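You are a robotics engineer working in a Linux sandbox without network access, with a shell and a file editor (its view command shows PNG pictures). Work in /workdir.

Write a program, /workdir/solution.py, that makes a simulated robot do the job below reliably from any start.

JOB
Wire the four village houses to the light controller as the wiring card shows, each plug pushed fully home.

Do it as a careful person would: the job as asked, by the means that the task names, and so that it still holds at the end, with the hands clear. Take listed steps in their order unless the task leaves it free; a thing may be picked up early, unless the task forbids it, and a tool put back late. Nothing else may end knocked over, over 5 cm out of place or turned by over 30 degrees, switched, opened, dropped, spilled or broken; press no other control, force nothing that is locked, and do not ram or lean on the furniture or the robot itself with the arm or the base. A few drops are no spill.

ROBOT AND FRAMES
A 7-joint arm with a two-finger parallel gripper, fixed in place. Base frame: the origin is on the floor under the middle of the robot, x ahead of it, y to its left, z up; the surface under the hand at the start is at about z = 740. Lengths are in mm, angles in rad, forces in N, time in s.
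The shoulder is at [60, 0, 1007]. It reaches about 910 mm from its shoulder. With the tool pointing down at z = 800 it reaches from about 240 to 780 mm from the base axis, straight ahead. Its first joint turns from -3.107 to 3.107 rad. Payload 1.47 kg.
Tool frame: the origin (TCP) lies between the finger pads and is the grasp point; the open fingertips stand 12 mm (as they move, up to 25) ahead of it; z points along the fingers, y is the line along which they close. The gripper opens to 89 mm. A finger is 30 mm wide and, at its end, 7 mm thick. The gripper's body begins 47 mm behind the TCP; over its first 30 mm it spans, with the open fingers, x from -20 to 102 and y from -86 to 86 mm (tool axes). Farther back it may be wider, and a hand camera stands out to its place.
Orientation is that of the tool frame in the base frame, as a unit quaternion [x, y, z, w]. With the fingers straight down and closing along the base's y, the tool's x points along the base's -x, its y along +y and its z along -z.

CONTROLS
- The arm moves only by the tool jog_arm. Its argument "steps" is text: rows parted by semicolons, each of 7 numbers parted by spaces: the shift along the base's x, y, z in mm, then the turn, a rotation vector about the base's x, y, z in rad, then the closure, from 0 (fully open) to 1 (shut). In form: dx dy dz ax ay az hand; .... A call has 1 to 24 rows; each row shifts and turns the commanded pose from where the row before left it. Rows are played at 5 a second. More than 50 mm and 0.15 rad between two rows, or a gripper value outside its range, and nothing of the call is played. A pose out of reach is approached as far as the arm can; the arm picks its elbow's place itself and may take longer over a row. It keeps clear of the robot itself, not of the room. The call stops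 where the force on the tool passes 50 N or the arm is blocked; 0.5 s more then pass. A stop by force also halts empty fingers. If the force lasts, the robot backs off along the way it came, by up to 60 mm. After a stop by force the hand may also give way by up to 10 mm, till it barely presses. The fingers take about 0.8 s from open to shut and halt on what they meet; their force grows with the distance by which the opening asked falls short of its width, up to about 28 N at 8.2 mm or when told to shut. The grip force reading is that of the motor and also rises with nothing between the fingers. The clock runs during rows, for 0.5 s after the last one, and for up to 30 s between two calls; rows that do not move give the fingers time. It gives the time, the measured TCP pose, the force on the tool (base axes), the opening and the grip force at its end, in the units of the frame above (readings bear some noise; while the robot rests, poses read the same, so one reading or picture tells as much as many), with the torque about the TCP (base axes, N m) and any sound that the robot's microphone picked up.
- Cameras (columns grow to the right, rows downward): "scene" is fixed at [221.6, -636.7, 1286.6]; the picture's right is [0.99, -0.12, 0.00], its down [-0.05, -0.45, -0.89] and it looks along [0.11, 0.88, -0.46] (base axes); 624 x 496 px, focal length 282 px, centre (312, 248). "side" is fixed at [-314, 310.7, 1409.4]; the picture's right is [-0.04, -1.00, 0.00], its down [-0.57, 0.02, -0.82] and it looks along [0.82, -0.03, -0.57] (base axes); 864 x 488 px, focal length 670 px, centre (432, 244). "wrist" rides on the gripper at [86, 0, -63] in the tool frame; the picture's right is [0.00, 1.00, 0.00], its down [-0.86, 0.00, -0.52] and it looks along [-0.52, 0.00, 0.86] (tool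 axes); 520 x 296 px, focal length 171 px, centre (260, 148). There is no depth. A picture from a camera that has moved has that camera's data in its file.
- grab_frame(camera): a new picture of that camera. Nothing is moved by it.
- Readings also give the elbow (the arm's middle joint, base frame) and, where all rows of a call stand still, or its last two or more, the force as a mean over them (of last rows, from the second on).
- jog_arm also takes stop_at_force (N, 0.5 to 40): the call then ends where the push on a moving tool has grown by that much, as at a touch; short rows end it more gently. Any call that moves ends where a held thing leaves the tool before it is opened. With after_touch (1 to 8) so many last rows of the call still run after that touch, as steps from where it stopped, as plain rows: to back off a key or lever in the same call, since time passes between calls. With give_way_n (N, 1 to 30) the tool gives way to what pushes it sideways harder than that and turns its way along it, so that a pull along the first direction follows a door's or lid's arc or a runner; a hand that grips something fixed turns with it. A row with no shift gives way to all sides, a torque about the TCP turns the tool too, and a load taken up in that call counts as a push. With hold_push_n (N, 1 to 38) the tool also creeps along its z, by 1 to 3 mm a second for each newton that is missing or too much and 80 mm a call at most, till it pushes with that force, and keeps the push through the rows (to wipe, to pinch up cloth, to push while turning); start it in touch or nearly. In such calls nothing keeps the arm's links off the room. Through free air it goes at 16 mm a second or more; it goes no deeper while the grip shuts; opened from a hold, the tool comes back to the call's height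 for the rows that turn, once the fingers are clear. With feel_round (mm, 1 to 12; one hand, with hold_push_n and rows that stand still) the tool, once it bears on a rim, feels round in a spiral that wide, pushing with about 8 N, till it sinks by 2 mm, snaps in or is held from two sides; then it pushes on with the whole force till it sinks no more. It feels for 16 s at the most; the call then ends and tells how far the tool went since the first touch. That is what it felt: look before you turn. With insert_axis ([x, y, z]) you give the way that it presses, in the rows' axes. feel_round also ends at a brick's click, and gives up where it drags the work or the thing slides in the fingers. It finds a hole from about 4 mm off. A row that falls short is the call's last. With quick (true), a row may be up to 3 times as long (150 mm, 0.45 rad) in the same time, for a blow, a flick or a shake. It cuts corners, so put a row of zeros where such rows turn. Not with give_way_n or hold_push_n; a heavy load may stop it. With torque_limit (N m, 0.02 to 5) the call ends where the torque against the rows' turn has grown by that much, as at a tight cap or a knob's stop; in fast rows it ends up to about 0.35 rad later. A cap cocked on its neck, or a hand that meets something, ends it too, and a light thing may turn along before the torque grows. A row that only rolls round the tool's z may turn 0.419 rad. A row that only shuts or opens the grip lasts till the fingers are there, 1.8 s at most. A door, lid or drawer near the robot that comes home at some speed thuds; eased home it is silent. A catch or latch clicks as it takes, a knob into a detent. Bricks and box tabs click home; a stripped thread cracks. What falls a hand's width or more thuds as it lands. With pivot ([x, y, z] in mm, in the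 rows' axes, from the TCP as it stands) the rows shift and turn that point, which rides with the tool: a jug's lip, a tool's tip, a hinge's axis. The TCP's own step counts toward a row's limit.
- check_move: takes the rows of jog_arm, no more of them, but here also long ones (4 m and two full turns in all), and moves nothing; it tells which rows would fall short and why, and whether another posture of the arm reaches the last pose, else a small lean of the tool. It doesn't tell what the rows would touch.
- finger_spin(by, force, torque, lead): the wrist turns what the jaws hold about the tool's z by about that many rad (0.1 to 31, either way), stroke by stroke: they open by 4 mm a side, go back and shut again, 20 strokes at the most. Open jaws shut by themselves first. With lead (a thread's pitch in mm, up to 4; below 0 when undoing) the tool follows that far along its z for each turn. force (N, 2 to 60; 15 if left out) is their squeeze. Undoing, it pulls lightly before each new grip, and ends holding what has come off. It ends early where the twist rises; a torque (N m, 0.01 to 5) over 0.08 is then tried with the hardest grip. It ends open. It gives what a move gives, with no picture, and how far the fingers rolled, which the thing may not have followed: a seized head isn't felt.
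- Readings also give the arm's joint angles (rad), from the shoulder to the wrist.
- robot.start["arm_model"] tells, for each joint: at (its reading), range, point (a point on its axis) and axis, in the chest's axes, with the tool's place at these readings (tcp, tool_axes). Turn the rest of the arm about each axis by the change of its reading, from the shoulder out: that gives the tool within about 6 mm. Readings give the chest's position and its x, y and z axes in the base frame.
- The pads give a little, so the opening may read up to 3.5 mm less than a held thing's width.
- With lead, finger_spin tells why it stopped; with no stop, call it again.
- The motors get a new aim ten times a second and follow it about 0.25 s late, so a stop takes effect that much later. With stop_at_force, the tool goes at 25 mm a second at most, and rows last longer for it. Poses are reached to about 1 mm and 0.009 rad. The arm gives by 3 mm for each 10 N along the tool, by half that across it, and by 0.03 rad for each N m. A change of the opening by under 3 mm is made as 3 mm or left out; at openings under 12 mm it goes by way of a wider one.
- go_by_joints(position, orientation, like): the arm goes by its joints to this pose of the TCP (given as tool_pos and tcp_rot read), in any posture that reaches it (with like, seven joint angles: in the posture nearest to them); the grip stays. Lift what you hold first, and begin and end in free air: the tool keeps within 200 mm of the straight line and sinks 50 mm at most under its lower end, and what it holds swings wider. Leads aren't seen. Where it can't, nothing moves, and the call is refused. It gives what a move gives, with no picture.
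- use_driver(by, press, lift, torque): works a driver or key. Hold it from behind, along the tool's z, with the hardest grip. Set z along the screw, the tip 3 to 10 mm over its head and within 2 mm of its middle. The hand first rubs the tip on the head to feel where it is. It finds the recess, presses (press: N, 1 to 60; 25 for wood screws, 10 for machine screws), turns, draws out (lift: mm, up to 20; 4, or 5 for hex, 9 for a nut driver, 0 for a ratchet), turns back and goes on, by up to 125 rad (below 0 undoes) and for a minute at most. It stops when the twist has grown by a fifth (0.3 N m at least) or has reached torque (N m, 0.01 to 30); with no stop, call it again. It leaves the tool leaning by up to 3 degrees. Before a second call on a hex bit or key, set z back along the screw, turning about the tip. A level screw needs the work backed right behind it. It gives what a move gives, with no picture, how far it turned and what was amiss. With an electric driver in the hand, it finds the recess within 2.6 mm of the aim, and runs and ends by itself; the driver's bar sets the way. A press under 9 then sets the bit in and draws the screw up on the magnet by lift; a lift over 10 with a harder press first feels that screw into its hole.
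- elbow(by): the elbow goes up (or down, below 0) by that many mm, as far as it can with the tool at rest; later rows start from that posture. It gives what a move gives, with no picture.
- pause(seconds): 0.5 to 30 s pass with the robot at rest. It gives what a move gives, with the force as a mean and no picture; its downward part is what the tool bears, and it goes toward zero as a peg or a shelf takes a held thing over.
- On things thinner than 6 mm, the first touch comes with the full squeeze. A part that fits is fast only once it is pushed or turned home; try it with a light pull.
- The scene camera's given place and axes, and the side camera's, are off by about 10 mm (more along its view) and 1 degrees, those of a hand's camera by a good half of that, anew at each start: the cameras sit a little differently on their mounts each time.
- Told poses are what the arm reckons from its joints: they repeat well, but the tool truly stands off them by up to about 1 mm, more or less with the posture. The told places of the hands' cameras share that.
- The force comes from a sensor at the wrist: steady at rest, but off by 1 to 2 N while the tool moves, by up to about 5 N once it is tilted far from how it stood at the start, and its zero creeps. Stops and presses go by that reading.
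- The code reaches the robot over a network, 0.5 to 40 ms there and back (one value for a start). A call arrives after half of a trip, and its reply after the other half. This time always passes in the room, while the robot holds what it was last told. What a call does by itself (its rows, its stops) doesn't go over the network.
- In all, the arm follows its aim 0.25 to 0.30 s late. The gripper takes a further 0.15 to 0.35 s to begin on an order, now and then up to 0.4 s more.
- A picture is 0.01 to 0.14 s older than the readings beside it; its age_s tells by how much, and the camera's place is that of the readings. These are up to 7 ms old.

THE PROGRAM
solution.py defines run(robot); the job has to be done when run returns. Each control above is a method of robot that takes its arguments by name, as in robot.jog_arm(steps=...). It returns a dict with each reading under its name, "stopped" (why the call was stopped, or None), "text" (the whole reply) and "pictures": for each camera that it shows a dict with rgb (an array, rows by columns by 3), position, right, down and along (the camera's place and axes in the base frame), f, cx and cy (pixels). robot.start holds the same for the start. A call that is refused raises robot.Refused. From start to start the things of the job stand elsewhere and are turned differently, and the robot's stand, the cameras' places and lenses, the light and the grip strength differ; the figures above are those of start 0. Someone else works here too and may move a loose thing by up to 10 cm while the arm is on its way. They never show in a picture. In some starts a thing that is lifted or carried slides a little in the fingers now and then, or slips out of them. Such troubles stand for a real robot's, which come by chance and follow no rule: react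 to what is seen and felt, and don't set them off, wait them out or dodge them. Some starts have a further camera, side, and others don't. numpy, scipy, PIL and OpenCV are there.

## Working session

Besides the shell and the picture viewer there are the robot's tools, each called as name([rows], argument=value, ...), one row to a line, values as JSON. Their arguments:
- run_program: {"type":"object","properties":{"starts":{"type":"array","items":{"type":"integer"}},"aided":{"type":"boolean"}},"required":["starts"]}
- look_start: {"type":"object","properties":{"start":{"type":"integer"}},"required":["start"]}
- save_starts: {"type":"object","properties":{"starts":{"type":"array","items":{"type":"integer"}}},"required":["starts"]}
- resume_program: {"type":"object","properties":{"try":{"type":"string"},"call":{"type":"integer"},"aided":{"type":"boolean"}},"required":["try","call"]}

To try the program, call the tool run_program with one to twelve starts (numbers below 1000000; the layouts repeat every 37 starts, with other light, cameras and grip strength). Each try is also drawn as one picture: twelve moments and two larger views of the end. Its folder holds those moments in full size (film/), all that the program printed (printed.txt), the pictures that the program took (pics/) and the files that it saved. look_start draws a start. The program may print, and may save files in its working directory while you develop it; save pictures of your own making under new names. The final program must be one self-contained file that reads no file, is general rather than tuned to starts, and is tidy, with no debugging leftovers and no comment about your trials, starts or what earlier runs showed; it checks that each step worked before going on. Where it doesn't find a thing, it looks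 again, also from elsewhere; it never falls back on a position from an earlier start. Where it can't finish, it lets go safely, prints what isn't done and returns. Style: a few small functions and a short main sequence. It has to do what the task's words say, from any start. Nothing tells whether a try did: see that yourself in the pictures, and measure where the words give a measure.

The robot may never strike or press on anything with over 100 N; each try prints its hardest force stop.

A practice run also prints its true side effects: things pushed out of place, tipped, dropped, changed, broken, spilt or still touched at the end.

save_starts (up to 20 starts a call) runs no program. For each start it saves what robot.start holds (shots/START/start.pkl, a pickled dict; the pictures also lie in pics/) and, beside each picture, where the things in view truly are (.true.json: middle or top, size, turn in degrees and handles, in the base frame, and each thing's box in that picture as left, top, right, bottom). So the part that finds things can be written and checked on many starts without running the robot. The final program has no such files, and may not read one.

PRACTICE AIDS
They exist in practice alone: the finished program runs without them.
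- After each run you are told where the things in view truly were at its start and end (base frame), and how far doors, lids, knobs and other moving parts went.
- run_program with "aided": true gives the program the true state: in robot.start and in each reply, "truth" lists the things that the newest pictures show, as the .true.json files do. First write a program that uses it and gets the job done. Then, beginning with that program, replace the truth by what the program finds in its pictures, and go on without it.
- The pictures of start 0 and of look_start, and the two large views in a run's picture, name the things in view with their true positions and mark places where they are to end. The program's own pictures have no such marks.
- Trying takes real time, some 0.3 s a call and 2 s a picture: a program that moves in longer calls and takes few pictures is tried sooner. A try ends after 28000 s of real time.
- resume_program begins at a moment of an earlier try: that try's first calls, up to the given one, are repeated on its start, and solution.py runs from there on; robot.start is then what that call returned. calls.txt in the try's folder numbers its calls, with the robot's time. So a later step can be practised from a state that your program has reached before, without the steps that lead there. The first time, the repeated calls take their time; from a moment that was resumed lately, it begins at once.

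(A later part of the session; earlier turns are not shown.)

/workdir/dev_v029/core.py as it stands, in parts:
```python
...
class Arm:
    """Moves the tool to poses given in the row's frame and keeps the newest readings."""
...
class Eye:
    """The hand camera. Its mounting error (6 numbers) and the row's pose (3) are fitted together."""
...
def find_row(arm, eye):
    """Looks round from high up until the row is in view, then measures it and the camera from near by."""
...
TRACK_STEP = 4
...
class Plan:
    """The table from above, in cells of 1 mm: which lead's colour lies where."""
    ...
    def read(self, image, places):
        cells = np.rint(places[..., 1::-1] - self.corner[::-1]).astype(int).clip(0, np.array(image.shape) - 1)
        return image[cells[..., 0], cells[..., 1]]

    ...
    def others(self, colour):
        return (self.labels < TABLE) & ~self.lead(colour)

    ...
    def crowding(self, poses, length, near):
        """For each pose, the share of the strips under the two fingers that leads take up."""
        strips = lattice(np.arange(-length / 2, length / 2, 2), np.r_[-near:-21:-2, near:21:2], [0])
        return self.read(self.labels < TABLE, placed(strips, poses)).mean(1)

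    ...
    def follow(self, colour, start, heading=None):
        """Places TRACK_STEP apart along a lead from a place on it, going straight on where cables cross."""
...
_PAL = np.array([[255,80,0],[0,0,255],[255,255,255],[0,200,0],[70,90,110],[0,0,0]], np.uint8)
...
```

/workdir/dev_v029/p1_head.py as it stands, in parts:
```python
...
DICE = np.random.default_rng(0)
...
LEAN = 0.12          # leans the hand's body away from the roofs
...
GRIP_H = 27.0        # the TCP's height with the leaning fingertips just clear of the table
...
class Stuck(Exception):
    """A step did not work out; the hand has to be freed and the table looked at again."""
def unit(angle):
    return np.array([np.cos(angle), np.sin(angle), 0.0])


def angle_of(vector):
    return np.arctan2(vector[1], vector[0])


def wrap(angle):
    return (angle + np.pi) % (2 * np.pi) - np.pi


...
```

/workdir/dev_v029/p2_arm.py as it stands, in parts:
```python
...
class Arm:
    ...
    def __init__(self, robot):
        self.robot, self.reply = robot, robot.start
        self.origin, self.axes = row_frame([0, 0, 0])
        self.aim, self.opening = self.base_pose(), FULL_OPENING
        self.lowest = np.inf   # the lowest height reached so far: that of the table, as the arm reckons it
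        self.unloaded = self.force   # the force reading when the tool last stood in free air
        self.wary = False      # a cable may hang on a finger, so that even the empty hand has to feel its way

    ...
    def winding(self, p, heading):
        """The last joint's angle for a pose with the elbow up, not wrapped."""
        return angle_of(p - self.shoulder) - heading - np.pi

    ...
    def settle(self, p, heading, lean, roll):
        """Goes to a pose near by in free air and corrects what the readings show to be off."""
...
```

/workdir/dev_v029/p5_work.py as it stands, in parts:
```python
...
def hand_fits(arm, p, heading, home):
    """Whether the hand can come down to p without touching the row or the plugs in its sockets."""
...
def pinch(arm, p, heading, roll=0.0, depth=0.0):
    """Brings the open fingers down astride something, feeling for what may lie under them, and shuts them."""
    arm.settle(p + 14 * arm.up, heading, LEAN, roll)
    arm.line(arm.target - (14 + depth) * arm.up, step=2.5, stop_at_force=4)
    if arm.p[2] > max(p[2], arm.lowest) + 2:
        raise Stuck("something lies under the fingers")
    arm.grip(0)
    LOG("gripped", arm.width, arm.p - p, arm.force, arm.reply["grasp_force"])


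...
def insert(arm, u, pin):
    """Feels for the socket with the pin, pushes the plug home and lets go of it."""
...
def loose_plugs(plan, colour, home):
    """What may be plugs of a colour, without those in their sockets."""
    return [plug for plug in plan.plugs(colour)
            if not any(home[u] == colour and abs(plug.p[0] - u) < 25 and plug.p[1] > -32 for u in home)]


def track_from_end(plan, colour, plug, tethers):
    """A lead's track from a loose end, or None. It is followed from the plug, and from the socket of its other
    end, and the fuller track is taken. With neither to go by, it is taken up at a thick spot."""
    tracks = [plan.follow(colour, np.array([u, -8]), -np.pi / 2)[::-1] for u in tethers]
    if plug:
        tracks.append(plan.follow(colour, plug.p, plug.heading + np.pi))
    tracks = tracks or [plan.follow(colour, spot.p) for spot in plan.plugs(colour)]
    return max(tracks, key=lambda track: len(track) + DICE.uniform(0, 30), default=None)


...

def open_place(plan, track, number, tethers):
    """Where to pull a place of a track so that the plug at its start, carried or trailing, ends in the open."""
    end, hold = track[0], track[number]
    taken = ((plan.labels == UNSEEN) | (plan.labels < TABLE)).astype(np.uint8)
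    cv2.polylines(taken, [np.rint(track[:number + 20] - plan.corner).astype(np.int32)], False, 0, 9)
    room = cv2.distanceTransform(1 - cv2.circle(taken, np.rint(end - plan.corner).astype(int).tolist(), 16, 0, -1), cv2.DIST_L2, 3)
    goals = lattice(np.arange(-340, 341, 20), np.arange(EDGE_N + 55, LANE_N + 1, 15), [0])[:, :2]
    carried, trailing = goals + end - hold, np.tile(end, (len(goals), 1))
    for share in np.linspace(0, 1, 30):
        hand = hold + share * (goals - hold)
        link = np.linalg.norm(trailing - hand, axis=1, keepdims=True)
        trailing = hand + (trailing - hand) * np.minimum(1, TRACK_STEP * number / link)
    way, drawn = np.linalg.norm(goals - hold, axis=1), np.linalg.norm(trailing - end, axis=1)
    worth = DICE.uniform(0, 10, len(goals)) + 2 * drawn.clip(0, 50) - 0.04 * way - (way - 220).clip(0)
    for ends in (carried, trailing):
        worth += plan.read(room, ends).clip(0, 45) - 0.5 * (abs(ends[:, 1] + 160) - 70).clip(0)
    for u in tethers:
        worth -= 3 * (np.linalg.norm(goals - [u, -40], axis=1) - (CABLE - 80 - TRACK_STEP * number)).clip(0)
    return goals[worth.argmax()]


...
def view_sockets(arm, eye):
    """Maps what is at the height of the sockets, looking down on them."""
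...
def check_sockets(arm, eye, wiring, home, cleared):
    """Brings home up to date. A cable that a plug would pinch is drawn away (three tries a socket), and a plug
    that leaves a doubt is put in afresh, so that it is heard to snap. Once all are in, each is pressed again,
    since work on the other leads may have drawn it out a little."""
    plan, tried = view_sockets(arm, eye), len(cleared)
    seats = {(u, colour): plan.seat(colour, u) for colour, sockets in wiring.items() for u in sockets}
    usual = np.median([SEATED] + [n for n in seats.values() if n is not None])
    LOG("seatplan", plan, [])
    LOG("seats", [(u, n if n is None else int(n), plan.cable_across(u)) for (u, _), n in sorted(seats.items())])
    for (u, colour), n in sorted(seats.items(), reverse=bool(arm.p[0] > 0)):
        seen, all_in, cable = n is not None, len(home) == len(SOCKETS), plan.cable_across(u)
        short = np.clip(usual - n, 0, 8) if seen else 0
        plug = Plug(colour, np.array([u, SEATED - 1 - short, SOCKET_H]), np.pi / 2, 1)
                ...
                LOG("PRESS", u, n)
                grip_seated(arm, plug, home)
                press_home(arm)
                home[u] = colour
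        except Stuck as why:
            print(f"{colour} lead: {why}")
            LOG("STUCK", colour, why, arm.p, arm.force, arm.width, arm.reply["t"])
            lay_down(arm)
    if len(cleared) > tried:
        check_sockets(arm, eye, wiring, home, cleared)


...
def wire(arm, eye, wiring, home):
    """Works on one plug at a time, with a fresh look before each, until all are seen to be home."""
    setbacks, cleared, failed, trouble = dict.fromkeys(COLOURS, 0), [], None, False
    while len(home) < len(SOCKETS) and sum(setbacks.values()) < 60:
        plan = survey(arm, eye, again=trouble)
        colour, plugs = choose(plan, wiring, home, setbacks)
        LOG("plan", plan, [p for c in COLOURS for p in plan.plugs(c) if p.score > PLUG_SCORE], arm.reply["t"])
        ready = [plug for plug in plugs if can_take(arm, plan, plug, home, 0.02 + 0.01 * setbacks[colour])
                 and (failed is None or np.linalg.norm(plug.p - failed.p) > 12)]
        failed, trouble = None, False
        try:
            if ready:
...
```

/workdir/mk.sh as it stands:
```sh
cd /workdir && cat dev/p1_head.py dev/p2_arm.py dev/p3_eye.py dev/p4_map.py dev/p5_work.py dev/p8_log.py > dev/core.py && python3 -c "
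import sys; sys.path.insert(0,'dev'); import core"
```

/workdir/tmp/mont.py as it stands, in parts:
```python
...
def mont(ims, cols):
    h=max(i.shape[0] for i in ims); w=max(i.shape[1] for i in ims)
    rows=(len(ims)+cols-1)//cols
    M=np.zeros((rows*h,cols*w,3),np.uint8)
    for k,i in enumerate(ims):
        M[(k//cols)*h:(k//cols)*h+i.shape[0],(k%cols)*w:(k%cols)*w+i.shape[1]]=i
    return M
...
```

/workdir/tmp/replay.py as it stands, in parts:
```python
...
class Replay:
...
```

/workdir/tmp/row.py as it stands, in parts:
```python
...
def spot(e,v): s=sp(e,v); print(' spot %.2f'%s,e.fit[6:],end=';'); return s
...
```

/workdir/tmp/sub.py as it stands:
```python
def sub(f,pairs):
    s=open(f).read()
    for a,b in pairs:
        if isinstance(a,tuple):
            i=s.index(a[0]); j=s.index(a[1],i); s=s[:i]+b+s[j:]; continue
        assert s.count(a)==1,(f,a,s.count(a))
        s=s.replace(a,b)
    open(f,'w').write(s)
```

View /workdir/tmp/a.png

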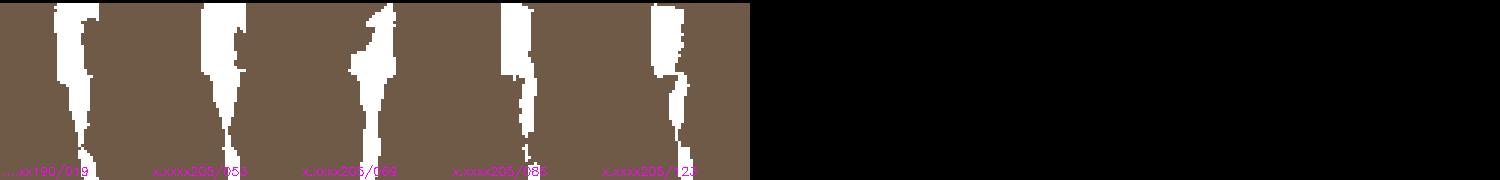

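```bash
cd /workdir; python3 - <<'E'
import sys; sys.path.insert(0,'tmp')
from sub import sub
sub('dev/p2_arm.py',[("        self.unloaded = self.force   #","        self.pinches = []      # the places where the fingers have come down\n        self.unloaded = self.force   #")])
sub('dev/p5_work.py',[
('''    arm.settle(p + 14 * arm.up, heading, LEAN, roll)
''','''    arm.pinches.append(p[:2])
    arm.settle(p + 14 * arm.up, heading, LEAN, roll)
'''),
(('def track_from_end(','def open_place('),'''def track_from_end(plan, colour, plug, home):
    """A lead's track from a loose end, or None. It is followed from the socket of its other end and from the plug,
    or else from thick spots that may be a half hidden plug. The fullest track is taken."""
    tracks = [plan.follow(colour, np.array([u, -8]), -np.pi / 2)[::-1] for u in home if home[u] == colour]
    if plug:
        tracks.append(plan.follow(colour, plug.p, plug.heading + np.pi))
    else:
        tracks += [plan.follow(colour, spot.p) for spot in loose_plugs(plan, colour, home)]
    return max(tracks, key=lambda track: len(track) + DICE.uniform(0, 30), default=None)


def cable_hold(arm, plan, colour, track, first, home):
    """Where on a track, early but from its place first on, the fingers can best take the cable alone: not where
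    they have been lately, nor where it rises to a socket. Returns the TCP's place, the heading and the place's number."""
    numbers = np.arange(first, len(track) - 3)
    ahead, behind = track[numbers + 3] - track[numbers], track[numbers] - track[numbers - 3]
    poses = np.c_[track[numbers], angle_of((ahead + behind).T)]
    clutter = plan.crowding(poses, 38, 6) + plan.read(cv2.blur(plan.others(colour) * 1.0, (21, 21)), poses)
    bend = abs(wrap(angle_of(ahead.T) - angle_of(behind.T)))
    shunned = [(place, 25) for place in arm.pinches[-8:]] + [((u, 0), 100) for u in home if home[u] == colour]
    costs = TRACK_STEP * numbers + 3000 * clutter + 150 * bend + DICE.uniform(0, 40, len(numbers))
    costs += sum(200 * (np.linalg.norm(track[numbers] - place, axis=1) < radius) for place, radius in shunned)
    for k in np.argsort(costs):
        hold = np.r_[poses[k, :2], GRIP_H]
        for heading in sorted(poses[k, 2] + [0, np.pi], key=lambda heading: abs(wrap(arm.winding(hold, heading)))):
            if hand_fits(arm, hold - 3 * unit(heading), heading, home):
                return hold - 3 * unit(heading), heading, numbers[k]
    raise Stuck("the cable is nowhere free")


'''),
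('track_from_end(plan, colour, plug, tethers)','track_from_end(plan, colour, plug, home)'),
('sum(setbacks.values()) < 60','sum(setbacks.values()) < 80'),
])
E
sh mk.sh; cat tmp/pull.py | head -40; grep -h "PULL.* False" runs/02[269]_*/log.txt | wc -l
```

```text
import sys,glob; sys.path.insert(0,'/workdir/dev'); sys.path.insert(0,'/workdir/tmp')
from tr import *
dice=np.random.default_rng(0); ims=[]
class R: start=pickle.load(open('/workdir/shots/0/start.pkl','rb'))
for a in sys.argv[1:]:
    r,k,c=a.split(':'); home={}
    for line in open(f'runs/{r}/log.txt'):
        if line.startswith('GO'): go=(line.split()[1],float(line.split()[-1]))
        if line.startswith('outcome home'): home[go[1]]=go[0]
        if line.startswith('plan') and int(line.split()[1][:3])>=int(k): break
    plan=loadplan(f'runs/{r}/{line.split()[1]}.pkl'); im=np.ascontiguousarray(core._PAL[plan.labels])
    arm=Arm(R); arm.origin,arm.axes=row_frame(pickle.load(open(f'runs/{r}/final.pkl','rb'))[0][6:])
    sure=[p for p in loose_plugs(plan,c,home) if p.score>PLUG_SCORE]; teth=[u for u in home if home[u]==c]
    for rep in range(3):
        track=track_from_end(plan,c,sure[0] if sure else None,teth,dice)
        P=lambda x:np.rint(x[:2]-plan.corner).astype(int).tolist()
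        cv2.polylines(im,[np.rint(track-plan.corner).astype(np.int32)],False,(0,255,255),1); cv2.circle(im,P(track[0]),5,(0,0,0),-1)
        try: p,h,n=cable_hold(arm,plan,c,track,12,home,dice)
        except Stuck: print(a,'stuck',len(sure),len(track)); continue
        g=open_place(plan,track,n,teth,dice)
        cv2.arrowedLine(im,P(p),P(g),(255,0,255),2)
    ims.append(cv2.resize(cv2.copyMakeBorder(im[::-1,190:890],0,3,0,3,cv2.BORDER_CONSTANT),None,fx=.75,fy=.75,interpolation=cv2.INTER_AREA))
cv2.imwrite('/workdir/tmp/a.png',mont(ims,3))
20
```

```bash
cd /workdir; cat > tmp/pull2.py <<'E'
import sys,glob,pickle,os; sys.path.insert(0,'/workdir/dev'); sys.path.insert(0,'/workdir/tmp')
import core; from core import *; from replay import Replay; from mont import mont
def load(f):
    P=Plan.__new__(Plan); P.labels,P.corner=pickle.load(open(f,'rb')); return P
ims=[]
for d in sorted(glob.glob('runs/02[69]_*')):
    home={}; arm=None; cnt=0
    for line in open(d+'/log.txt'):
        w=line.split()
        if w[0]=='GO': go=(w[1],float(w[-1]))
        if line.startswith('outcome in'): home[go[1]]=go[0]
        if w[0]=='plan': name=w[1]
        if (w[0]=='PULL' and w[2]=='False' or 'nowhere free' in line) and cnt<3:
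            c=w[1]; cnt+=1
            if arm is None: arm=Arm(Replay(d)); find_row(arm,Eye(arm))
            plan=load(f'{d}/{name}.pkl'); im=np.ascontiguousarray(core._PAL[plan.labels]); teth=[u for u in home if home[u]==c]
            P=lambda x:np.rint(x[:2]-plan.corner).astype(int).tolist(); arm.pinches=[]
            for rep in range(3):
                track=track_from_end(plan,c,None,home)
                cv2.polylines(im,[np.rint(track-plan.corner).astype(np.int32)],False,(0,255,255),1); cv2.circle(im,P(track[0]),5,(0,0,0),-1)
                try: p,h,n=cable_hold(arm,plan,c,track,12,home)
                except Stuck: print(d,name,'stuck',len(track)); continue
                arm.pinches.append(p[:2]); cv2.arrowedLine(im,P(p),P(open_place(plan,track,n,teth)),(255,0,255),2)
            im=cv2.resize(cv2.copyMakeBorder(im[::-1,190:890],0,3,0,3,cv2.BORDER_CONSTANT),None,fx=.72,fy=.72,interpolation=cv2.INTER_AREA)
            cv2.putText(im,d[14:]+':'+name[:3]+c,(3,210),0,.5,(255,0,255),1); ims.append(im)
cv2.imwrite('/workdir/tmp/a.png',mont(ims,3))
E
python3 tmp/pull2.py
```

```text
(no output)
```

View /workdir/tmp/a.png

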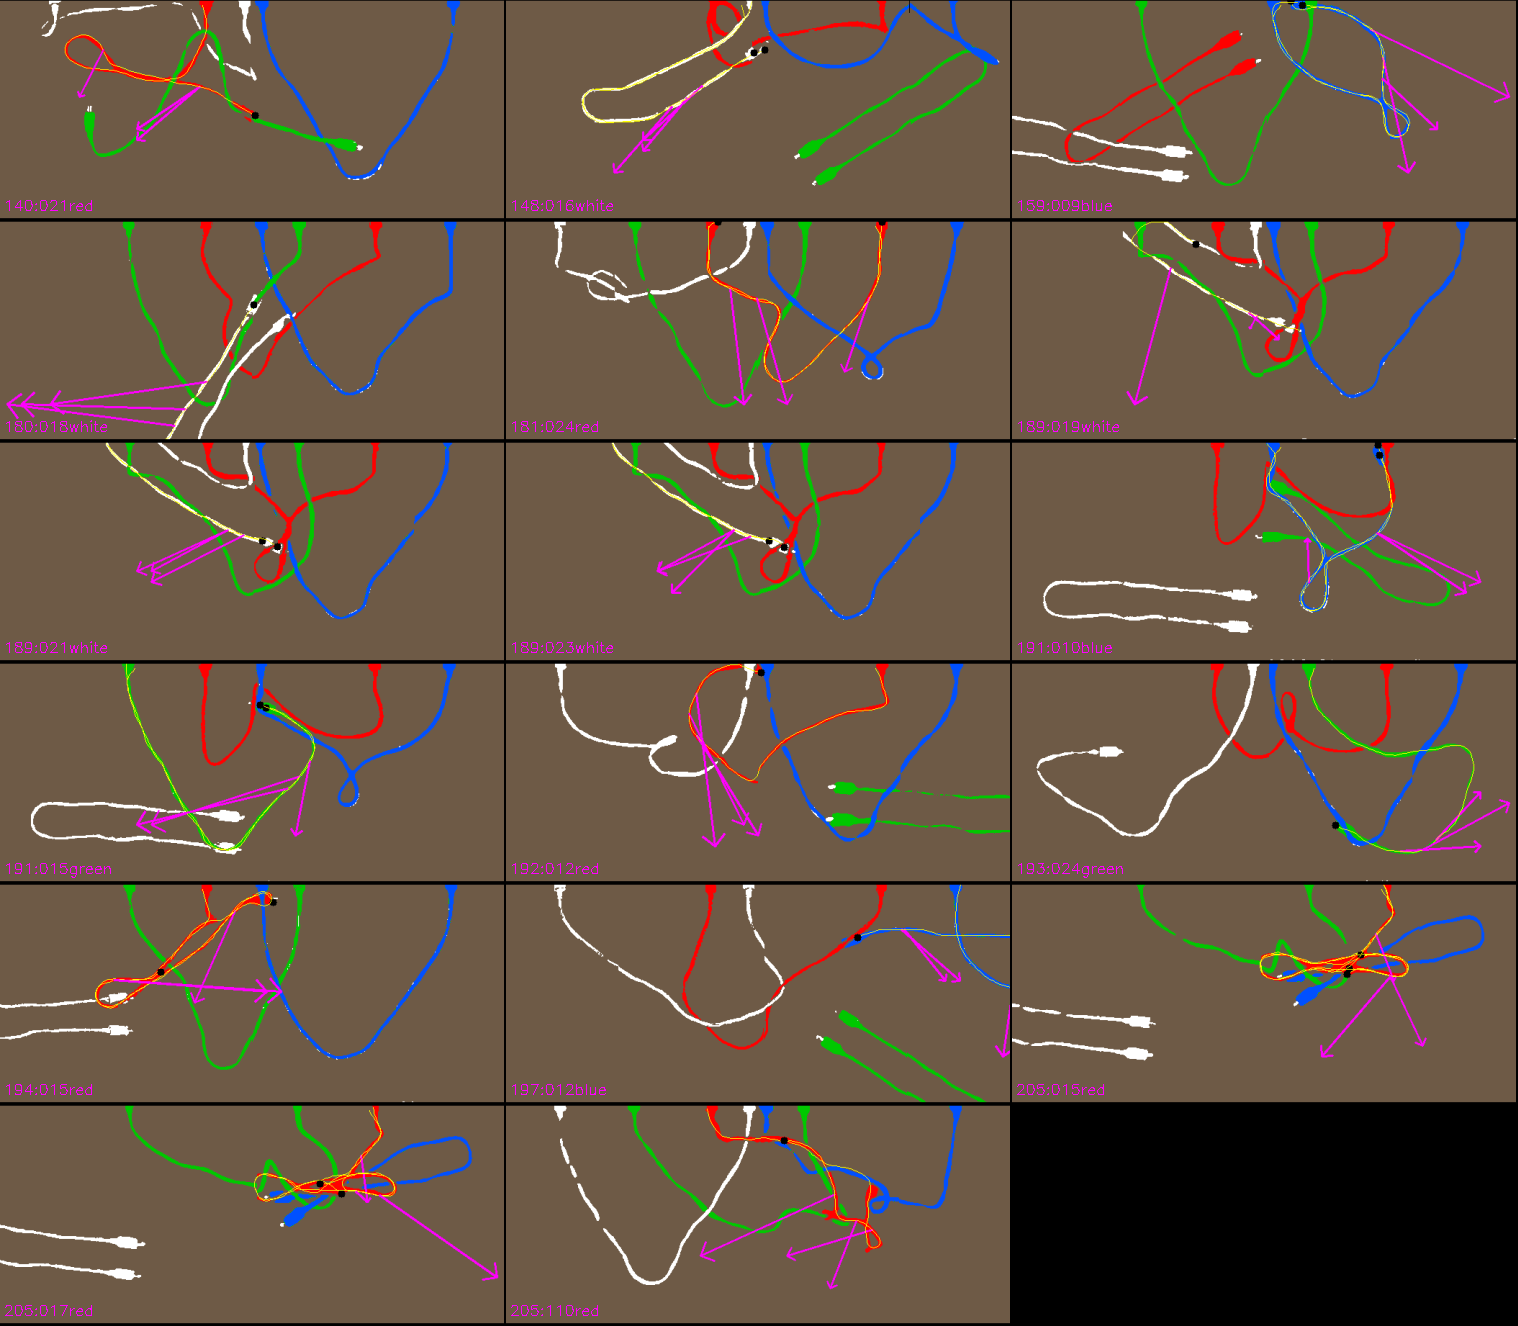

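```bash
cd /workdir; grep -v "^snags\|^margin\|^inhand\|^seatplan\|^close\|^turn" runs/026_start181/log.txt | cut -c1-140 | grep -B22 -A8 "plan 024"
```

```text
  push -24.32 [  0.1 -15.6   5.4] 0.12 
  push -24.25 [ -0.7 -15.1   2. ] 0.12 
  push -23.82 [  0.2 -22.6   5.4] 0.12 
PRESS 69.00 -14
gripped 12.70 [ 0.1 -0.2 -0.3] [-1.9 -0.4  0.6] 27.70
  push -25.02 [-1.7 -5.   0.7] 0.12 
  push -24.88 [-1.2 -9.5  3.5] 0.12 
  push -24.95 [ -1.  -15.9   2.8] 0.12 
  push -24.81 [ -0.7 -19.3   4. ] 0.12 
PRESS 163.00 -14
gripped 13.10 [-0.1 -1.   1.1] [-2.3 -0.   0.4] 28.10
  push -25.94 [-2.3 -5.5  2.3] 0.12 
  push -25.86 [-2.2 -7.7  1.9] 0.12 
STUCK red a place is out of reach [162.9 -25.9  62.4] [-2.  -7.4  2.3] 13.10 1118.70
PRESS 278.00 -14
gripped 13.10 [-0.3  0.1  0.3] [-0.3  0.3  0.5] 27.90
  push -24.90 [-0.8 -3.3  1.1] 0.12 
  push -24.76 [-2.2 -8.   3.1] 0.12 
  push -24.62 [ -1.6 -10.5   2.8] 0.12 
  push -24.55 [ -3.3 -15.9   3.2] 0.12 
  push -24.41 [ -2.7 -18.6   2.9] 0.12 
  push -24.27 [ -2.2 -21.5   3.9] 0.12 
plan 024_plan [] 1207.00
PULL red False [172.2  -1.8] [168.5 -56.5  27. ] 1.58 52 [ 180. -150.]
gripped 2.50 [-1.8 -0.1 -0.3] [-2.  -0.   0.9] 28.50
STUCK red a move was stopped [167.7 -56.9  31.8] [-1.6  1.1 -2.7] 2.50 1223.20
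seats [((-278.0, 'white'), np.int64(-15)), ((-163.0, 'green'), np.int64(-14)), ((-69.0, 'red'), np.int64(-14)), ((-23.0, 'white'), np.int64(
 -278.00 -15
 -163.00 -14
 -69.00 -14
 -23.00 -14
```

```bash
cd /workdir; python3 - <<'E'
import sys; sys.path.insert(0,'tmp')
from sub import sub
sub('dev/p5_work.py',[
('plan, tried = view_sockets(arm, eye), len(cleared)','plan, tried, known = view_sockets(arm, eye), len(cleared), len(home)'),
('    if len(cleared) > tried:\n','    if len(cleared) > tried or len(home) < known:\n')])
E
sh mk.sh; python3 - <<'E'
import pickle,glob,numpy as np
np.set_printoptions(precision=2,suppress=True,linewidth=200)
st=pickle.load(open('shots/0/start.pkl','rb')); print([j['range'] for j in st['arm_model']['joints']] if 'joints' in st['arm_model'] else st['arm_model'])
for d in sorted(glob.glob('runs/02[69]_*')):
    L=pickle.load(open(d+'/calls.pkl','rb')); out=[]
    for i,(n,kw,r) in enumerate(L):
        if n=='jog_arm' and isinstance(r,dict) and ('out of reach' in r['text'] or r['stopped'] and 'stop_at_force' not in kw):
            out.append((i,r['t'],np.array(r['tool_pos']).round(),np.array(r['joint angles']),r['grip_width'],str(r['stopped'])[:25]))
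    if out: print(d,len(out))
    for o in out[:14]: print('   ',*o)
E
```

```text
{'at': [0.94754, -0.50964, -0.28641, 2.09265, -0.13823, 1.54147, -2.44224], 'range': [[-3.05433, 3.05433], [-2.02458, 2.05949], [-3.05433, 3.05433], [-0.05236, 3.15905], [-3.05433, 3.05433], [-1.65806, 3.10669], [-3.05433, 3.05433]], 'point': [[60.0, 0.0, 0.0], [60.0, 0.0, 0.0], [-23.4, -116.1, 255.8], [14.3, -89.0, 280.3], [284.7, 124.8, 347.0], [284.7, 124.8, 347.0], [342.9, 173.7, 250.0]], 'axis': [[0.0, 0.0, 1.0], [-0.812, 0.5837, 0.0], [-0.2847, -0.3961, 0.8729], [-0.6349, 0.7602, 0.1379], [0.7645, 0.6439, -0.0294], [-0.6442, 0.7649, 0.0001], [-0.0001, 0.0, -1.0]], 'slides': [False, False, False, False, False, False, False], 'tcp': [342.8, 173.8, 100.2], 'tool_axes': [[-1.0, -0.0006, 0.0001], [-0.0006, 1.0, 0.0], [-0.0001, 0.0, -1.0]]}
runs/026_start140 43
    31 43.4 [-74. 390. 933.] [ 2.66 -0.06 -0.61  2.19 -0.33  1.17  2.21] 88.7 None
    64 100.1 [-80. 392. 930.] [ 2.7  -0.03 -0.69  2.16 -0.21  1.17  2.37] 88.7 None
    112 173.3 [567. 387. 933.] [ 0.64  1.16 -0.34  0.32  0.47  1.93 -2.58] 88.7 None
    154 237.6 [-68. 390. 934.] [ 2.23 -0.06 -0.2   2.2  -0.31  1.15  2.18] 88.7 None
    174 305.7 [-75. 390. 934.] [ 2.63 -0.06 -0.59  2.19 -0.32  1.17  2.21] 88.3 None
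    216 367.0 [-74. 391. 933.] [ 2.6  -0.06 -0.55  2.19 -0.32  1.16  2.2 ] 88.7 None
    241 439.5 [-74. 390. 934.] [ 2.63 -0.06 -0.58  2.19 -0.33  1.17  2.21] 88.7 None
    256 475.9 [ 66. 423. 836.] [ 3.   -0.06 -1.46  2.51 -0.12  0.51 -3.06] 13.3 None
    258 479.3 [ 66. 403. 813.] [ 3.06 -0.06 -1.52  2.6  -0.13  0.42 -3.06] 13.3 None
    276 542.1 [606. 344. 906.] [ 0.5   1.1  -0.04  0.5   0.24  1.79 -2.48] 88.7 None
    295 590.9 [ 67. 422. 836.] [ 3.07 -0.07 -1.53  2.5  -0.13  0.53 -3.07] 13.9 None
    297 594.3 [ 67. 403. 814.] [ 3.06 -0.06 -1.53  2.59 -0.14  0.43 -3.06] 13.9 None
    315 656.8 [606. 344. 908.] [ 0.49  1.15 -0.02  0.41  0.22  1.83 -2.47] 88.7 None
    337 737.0 [-84. 386. 931.] [ 2.28 -0.07 -0.23  2.21 -0.26  1.13  2.18] 88.7 None
runs/026_start149 8
    130 245.7 [708.  52. 934.] [-0.01  1.1   0.02  0.43  0.2   1.82 -2.33] 89.0 None
    146 295.2 [711.  44. 932.] [-0.02  1.15  0.07  0.34  0.14  1.84 -2.35] 89.0 None
    183 371.6 [708.  51. 931.] [-0.07  1.19  0.59  0.31 -0.35  1.87 -2.34] 88.3 None
    234 495.4 [717.  36. 932.] [-0.06  1.11  0.13  0.42  0.1   1.78 -2.24] 89.0 None
    351 703.4 [707.  55. 931.] [-0.09  1.17  0.66  0.36 -0.43  1.86 -2.35] 89.0 None
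    400 770.6 [707.  51. 933.] [-0.09  1.1   0.37  0.46 -0.09  1.8  -2.25] 89.0 None
    423 833.9 [707.  53. 933.] [-0.06  1.17  0.35  0.32 -0.1   1.87 -2.26] 89.0 None
    614 1100.3 [706.  52. 934.] [ 0.04  1.15 -0.24  0.34  0.43  1.88 -2.36] 89.0 None
runs/026_start159 8
    101 156.1 [708.  54. 930.] [-0.1   1.13  0.58  0.44 -0.35  1.82 -2.37] 88.4 None
    126 204.7 [716.  44. 931.] [-0.1   1.12  0.4   0.43 -0.15  1.79 -2.22] 88.8 None
    173 292.9 [710.  52. 931.] [-0.1   1.18  0.69  0.35 -0.44  1.86 -2.32] 88.8 None
    283 493.1 [706.  52. 933.] [-0.05  1.15  0.25  0.35 -0.    1.85 -2.27] 88.8 None
    358 610.3 [708.  52. 933.] [ 0.03  1.09 -0.14  0.45  0.34  1.82 -2.36] 88.8 None
    408 764.1 [710. -20. 912.] [-0.16  1.15  0.24  0.41 -0.01  1.81 -2.33] 88.8 None
    469 950.4 [712. -20. 911.] [-0.17  1.15  0.29  0.41 -0.05  1.8  -2.33] 88.4 None
    678 1260.8 [708.  52. 934.] [ 0.04  1.13 -0.24  0.39  0.43  1.85 -2.37] 88.8 None
runs/026_start161 4
    96 180.8 [707.  57. 933.] [ 0.    1.13 -0.02  0.37  0.24  1.84 -2.33] 88.8 None
    179 356.1 [714.  55. 929.] [-0.05  1.13  0.5   0.41 -0.35  1.8  -2.56] 88.8 None
    264 489.6 [707.  57. 934.] [-0.07  1.14  0.33  0.38 -0.06  1.84 -2.26] 88.8 None
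    318 600.4 [733. -18. 900.] [-0.23  1.22  0.5   0.37 -0.16  1.73 -1.98] 88.8 None
runs/026_start177 18
    32 43.2 [-73. 390. 934.] [ 2.46 -0.06 -0.42  2.19 -0.32  1.16  2.2 ] 88.8 None
    62 97.7 [-81. 392. 930.] [ 2.6  -0.03 -0.58  2.16 -0.21  1.17  2.36] 88.4 None
    110 169.6 [566. 388. 934.] [ 0.67  1.11 -0.37  0.42  0.49  1.89 -2.6 ] 88.8 None
    153 234.7 [-69. 390. 934.] [ 2.22 -0.07 -0.19  2.21 -0.31  1.15  2.18] 88.8 None
    176 302.0 [-83. 390. 934.] [ 3.08 -0.07 -1.01  2.17 -0.35  1.18  2.24] 88.8 None
    214 359.1 [-67. 390. 934.] [ 2.1  -0.07 -0.08  2.21 -0.3   1.15  2.17] 88.8 None
    236 422.2 [-67. 390. 934.] [ 2.2  -0.06 -0.17  2.2  -0.3   1.15  2.17] 88.8 None
    250 457.8 [ 68. 423. 836.] [ 3.07 -0.08 -1.53  2.5  -0.14  0.52 -3.06] 13.3 None
    252 461.1 [ 67. 403. 813.] [ 3.08 -0.06 -1.55  2.59 -0.13  0.43 -3.07] 12.9 None
    270 523.6 [604. 343. 907.] [ 0.48  1.22 -0.01  0.27  0.21  1.9  -2.46] 88.4 None
    317 612.0 [566. 387. 933.] [ 0.62  1.11 -0.18  0.4   0.32  1.89 -2.56] 88.8 None
    355 670.6 [-64. 390. 935.] [ 1.92 -0.07  0.1   2.21 -0.29  1.16  2.16] 88.4 None
    384 714.7 [-73. 394. 928.] [ 1.12 -0.05  0.83  2.18 -0.09  1.13  2.46] 88.8 None
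    414 788.0 [-74. 390. 934.] [ 2.52 -0.06 -0.47  2.19 -0.32  1.17  2.2 ] 88.8 None
runs/026_start180 3
    21 33.9 [235. 461. 945.] [ 2.35  0.45 -1.23  1.86  0.23  1.23  1.93] 88.8 None
    95 190.1 [704. -12. 934.] [-0.05  1.12 -0.24  0.4   0.4   1.87 -2.46] 88.4 None
    379 775.6 [707. -74. 907.] [-0.15  1.13 -0.2   0.45  0.39  1.8  -2.4 ] 88.8 None
runs/026_start181 2
    543 1016.0 [364. 349. 910.] [ 0.65 -0.03  0.21  2.28  0.    0.78 -3.07] 22.0 None
    594 1118.7 [606. 262. 802.] [ 3.06 -0.68 -2.54  1.75 -0.45  0.75  3.07] 13.1 None
runs/029_start188 3
    115 175.3 [ 392. -540.  934.] [-1.01  1.14 -0.41  0.36  0.51  1.94 -2.69] 88.9 None
    262 447.0 [ 391. -540.  932.] [-1.03  1.13 -0.25  0.38  0.36  1.92 -2.67] 88.9 None
    391 726.5 [ 392. -540.  933.] [-1.06  1.13 -0.07  0.36  0.21  1.91 -2.63] 88.9 None
runs/029_start191 1
    21 34.2 [213. 483. 954.] [ 2.32  0.46 -1.19  1.79  0.3   1.27  2.  ] 88.7 None
runs/029_start192 1
    21 29.2 [212. 483. 954.] [ 2.32  0.46 -1.18  1.79  0.29  1.27  2.  ] 88.8 None
runs/029_start193 1
    95 157.0 [153. 473. 930.] [ 2.39  0.41 -1.1   1.85  0.23  1.27  2.29] 88.8 None
runs/029_start194 1
    292 543.4 [161. 464. 933.] [ 2.45  0.4  -1.14  1.88  0.15  1.25  2.15] 88.5 None
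runs/029_start200 2
    218 334.8 [703. -12. 933.] [-0.1   1.14 -0.01  0.36  0.2   1.88 -2.41] 88.9 None
    256 390.6 [703. -14. 934.] [-0.07  1.14 -0.19  0.35  0.37  1.89 -2.45] 88.9 None
runs/029_start201 6
    96 150.3 [709.  57. 931.] [-0.1   1.17  0.72  0.38 -0.48  1.85 -2.34] 88.8 None
    158 312.6 [723.  46. 929.] [-0.07  1.11  0.33  0.45 -0.11  1.75 -2.22] 88.8 None
    285 519.6 [708.  55. 934.] [ 0.01  1.11 -0.05  0.42  0.26  1.82 -2.33] 88.8 None
    384 705.7 [707.  56. 933.] [-0.02  1.11  0.11  0.41  0.13  1.83 -2.3 ] 88.3 None
    404 769.3 [707.  57. 934.] [ 0.    1.16 -0.02  0.32  0.23  1.87 -2.32] 88.8 None
    599 1045.3 [707.  56. 934.] [ 0.05  1.14 -0.27  0.36  0.46  1.87 -2.37] 88.8 None
runs/029_start205 3
    2 11.6 [ 244.  283. 1060.] [ 2.07  1.72 -2.54  2.1   1.08  2.34 -3.06] 88.9 None
    4 13.3 [ 245.  283. 1060.] [ 2.07  1.72 -2.54  2.1   1.08  2.34 -3.06] 88.9 None
    13 35.5 [302. 340. 858.] [ 2.14  2.06 -2.09  2.21  1.6   2.21 -1.97] 88.9 None
```

```bash
cd /workdir; python3 - <<'E'
import pickle,glob,numpy as np
np.set_printoptions(precision=2,suppress=True,linewidth=200)
for s in range(37):
    try: st=pickle.load(open(f'shots/{s}/start.pkl','rb'))
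    except Exception: continue
    j=np.array(st['joint angles'])
    if abs(j[2])>0.5 or abs(j[6])>2.7: print(s,j,np.round(st['tool_pos']),st['elbow'])
L=pickle.load(open('runs/029_start205/calls.pkl','rb'))
for i,(n,kw,r) in enumerate(L[:40]):
    if n!='grab_frame': print(i,n,np.round(r['tool_pos']),np.array(r['joint angles']),r['elbow'])
print()
for d in sorted(glob.glob('runs/02[69]_*')):
    L=pickle.load(open(d+'/calls.pkl','rb')); E=[(r['elbow'][2],i) for i,(n,kw,r) in enumerate(L) if isinstance(r,dict) and 'elbow' in r]
    print(d[5:],min(E),sum(n=='go_by_joints' for n,_,_ in L),end='; ')
E
```

```text
2 [-0.63 -0.52  0.32  2.11  0.15  1.53  2.78] [ 386.  -64. 1102.] [-11.8, 73.0, 1286.0]
3 [ 1.28 -0.55 -0.68  2.23 -0.34  1.37 -2.39] [ 387.  151. 1035.] [58.1, -122.1, 1278.9]
5 [-1.72 -0.78  0.93  2.04  0.6   1.63  2.23] [ 415. -126. 1075.] [127.9, 176.2, 1237.0]
8 [-2.04 -0.99  1.23  1.77  0.92  1.74  2.31] [ 530.  -70. 1039.] [210.1, 188.0, 1182.8]
11 [ 1.2  -0.65 -0.62  2.16 -0.36  1.54 -2.45] [ 378.  103. 1081.] [36.0, -144.1, 1266.0]
13 [-0.74 -0.28  0.41  2.01  0.11  1.39  2.77] [ 450. -108. 1070.] [49.2, 39.0, 1302.0]
14 [ 1.48 -0.97 -0.79  2.04 -0.65  1.83 -2.38] [ 391.   13. 1107.] [75.9, -223.1, 1204.0]
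15 [ 1.14 -0.28 -0.55  2.09 -0.15  1.29 -2.49] [ 416.  203. 1034.] [69.1, -45.0, 1301.0]
16 [ 1.5  -0.71 -1.07  2.09 -0.61  1.47 -2.51] [ 461.   40. 1026.] [93.9, -174.9, 1245.0]
20 [ 1.46 -0.68 -1.15  2.03 -0.62  1.46 -2.65] [ 482.  -13. 1026.] [87.8, -172.9, 1247.9]
21 [ 1.31 -0.86 -0.71  2.16 -0.52  1.69 -2.41] [ 373.   46. 1088.] [43.2, -198.0, 1228.1]
24 [ 1.4  -0.77 -0.73  2.1  -0.48  1.65 -2.36] [ 382.   87. 1095.] [64.9, -178.0, 1245.0]
25 [-1.66 -0.82  0.93  2.01  0.63  1.67  2.3 ] [ 427.  -86. 1080.] [117.9, 189.9, 1228.9]
26 [ 1.33 -0.81 -0.74  2.07 -0.52  1.71 -2.45] [ 389.   40. 1104.] [50.9, -187.9, 1238.0]
27 [-1.74 -1.    0.76  2.09  0.64  1.83  2.07] [ 361. -106. 1100.] [134.0, 216.0, 1198.2]
28 [ 1.19 -0.85 -0.76  2.04 -0.56  1.76 -2.62] [ 391.  -34. 1110.] [21.9, -194.0, 1228.9]
30 [ 1.55 -0.71 -0.93  2.14 -0.55  1.49 -2.34] [ 422.  108. 1041.] [97.8, -167.9, 1250.0]
35 [ 1.22 -0.6  -0.58  2.09 -0.31  1.58 -2.41] [ 370.  129. 1102.] [42.0, -131.9, 1273.0]
0 jog_arm [ 463.   14. 1060.] [ 1.41  1.13 -2.15  1.95  0.92  1.88  2.36] [143.9, 243.2, 1157.0]
1 jog_arm [ 350.  153. 1060.] [ 1.94  1.23 -2.29  2.1   0.83  2.01 -0.42] [1.9, 261.0, 1139.1]
2 jog_arm [ 244.  283. 1060.] [ 2.07  1.72 -2.54  2.1   1.08  2.34 -3.06] [-55.0, 274.1, 1005.1]
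4 jog_arm [ 245.  283. 1060.] [ 2.07  1.72 -2.54  2.1   1.08  2.34 -3.06] [-55.0, 274.1, 1005.1]
6 jog_arm [ 338.  228. 1029.] [ 1.48  1.62 -2.38  1.88  1.15  2.68 -0.38] [121.9, 290.2, 1030.1]
7 jog_arm [ 393.  195. 1010.] [ 1.61  1.77 -2.41  2.44  1.59  2.37  1.51] [84.9, 296.0, 988.0]
9 jog_arm [378. 264. 891.] [ 2.04  1.78 -2.01  2.33  1.49  1.96  2.4 ] [-28.0, 282.0, 969.1]
10 jog_arm [378. 264. 891.] [ 2.04  1.78 -2.01  2.33  1.49  1.96  2.4 ] [-28.0, 282.0, 969.1]
12 jog_arm [328. 315. 869.] [ 2.08  1.75 -1.96  2.17  1.44  2.08 -0.55] [-40.9, 278.0, 976.0]
13 jog_arm [302. 340. 858.] [ 2.14  2.06 -2.09  2.21  1.6   2.21 -1.97] [-48.0, 252.9, 892.9]
14 jog_arm [302. 340. 858.] [ 2.14  2.06 -2.09  2.21  1.6   2.21 -1.97] [-48.0, 252.9, 892.9]
16 jog_arm [451. 191. 850.] [ 1.69  1.68 -1.88  2.2   1.54  1.96  0.58] [75.8, 297.0, 991.0]
17 jog_arm [470. 173. 850.] [ 1.64  1.68 -1.87  2.2   1.56  1.94  0.92] [91.0, 296.1, 989.9]
18 jog_arm [469. 173. 850.] [ 1.64  1.68 -1.87  2.2   1.56  1.94  0.92] [91.0, 296.1, 989.9]
20 jog_arm [377. 264. 850.] [ 2.09  1.73 -1.87  2.38  1.56  1.86  1.8 ] [-40.0, 279.1, 977.0]
21 jog_arm [377. 264. 850.] [ 2.08  1.72 -1.87  2.38  1.56  1.87  1.8 ] [-40.0, 279.1, 977.9]
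23 jog_arm [ 378.  264. 1110.] [ 2.01  1.54 -2.48  2.51  1.69  1.99  1.82] [-35.9, 276.9, 1058.1]
25 jog_arm [534.  88. 934.] [ 1.56  1.57 -1.94  2.12  1.32  1.59  0.19] [111.0, 293.1, 1027.1]
27 jog_arm [ 409.  155. 1020.] [ 1.75  1.38 -2.2   2.1   1.05  1.98  0.26] [50.1, 285.0, 1094.2]
28 go_by_joints [ 410.  155. 1020.] [ 0.4  -0.32  0.01  2.21  0.    1.25  1.2 ] [20.9, -16.0, 1302.0]
29 jog_arm [393. 230. 933.] [ 0.44 -0.2   0.3   2.37 -0.3   0.96  1.68] [47.1, 11.0, 1304.0]
31 jog_arm [253. 371. 934.] [ 0.62 -0.05  0.59  2.19 -0.27  1.13  2.13] [64.9, 39.9, 1301.9]
33 elbow [252. 371. 934.] [ 0.62 -0.06  0.59  2.19 -0.27  1.13  2.13] [64.9, 39.9, 1301.9]
34 jog_arm [108. 511. 933.] [ 0.98  0.43  0.72  1.67 -0.47  1.41  2.6 ] [120.1, 150.0, 1257.1]
36 elbow [110. 511. 934.] [ 1.19  0.37  0.45  1.67 -0.36  1.38  2.52] [95.1, 148.1, 1263.2]
37 jog_arm [292. 177. 845.] [ 0.76 -0.38 -0.18  2.79  0.06  0.77  1.12] [22.0, -49.0, 1298.0]
38 jog_arm [292. 176. 845.] [ 0.76 -0.38 -0.18  2.79  0.06  0.77  1.12] [20.9, -49.0, 1298.0]

026_start140 (1065.3, 990) 10; 026_start148 (1020.1, 21) 2; 026_start149 (1076.1, 183) 1; 026_start159 (1079.8, 469) 1; 026_start161 (1065.0, 318) 0; 026_start177 (1057.0, 270) 3; 026_start179 (1085.0, 707) 2; 026_start180 (937.0, 642) 2; 026_start181 (1149.0, 53) 6; 026_start182 (1098.0, 455) 0; 026_start183 (1079.1, 114) 6; 026_start184 (1115.1, 6) 4; 029_start187 (1051.1, 701) 2; 029_start188 (1084.9, 391) 3; 029_start189 (1163.1, 785) 3; 029_start190 (1126.8, 61) 1; 029_start191 (1124.0, 504) 1; 029_start192 (1113.9, 440) 2; 029_start193 (1134.0, 699) 3; 029_start194 (1124.9, 651) 5; 029_start197 (1125.8, 529) 3; 029_start200 (935.1, 484) 3; 029_start201 (1067.1, 121) 1; 029_start205 (892.9, 13) 39; 
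```

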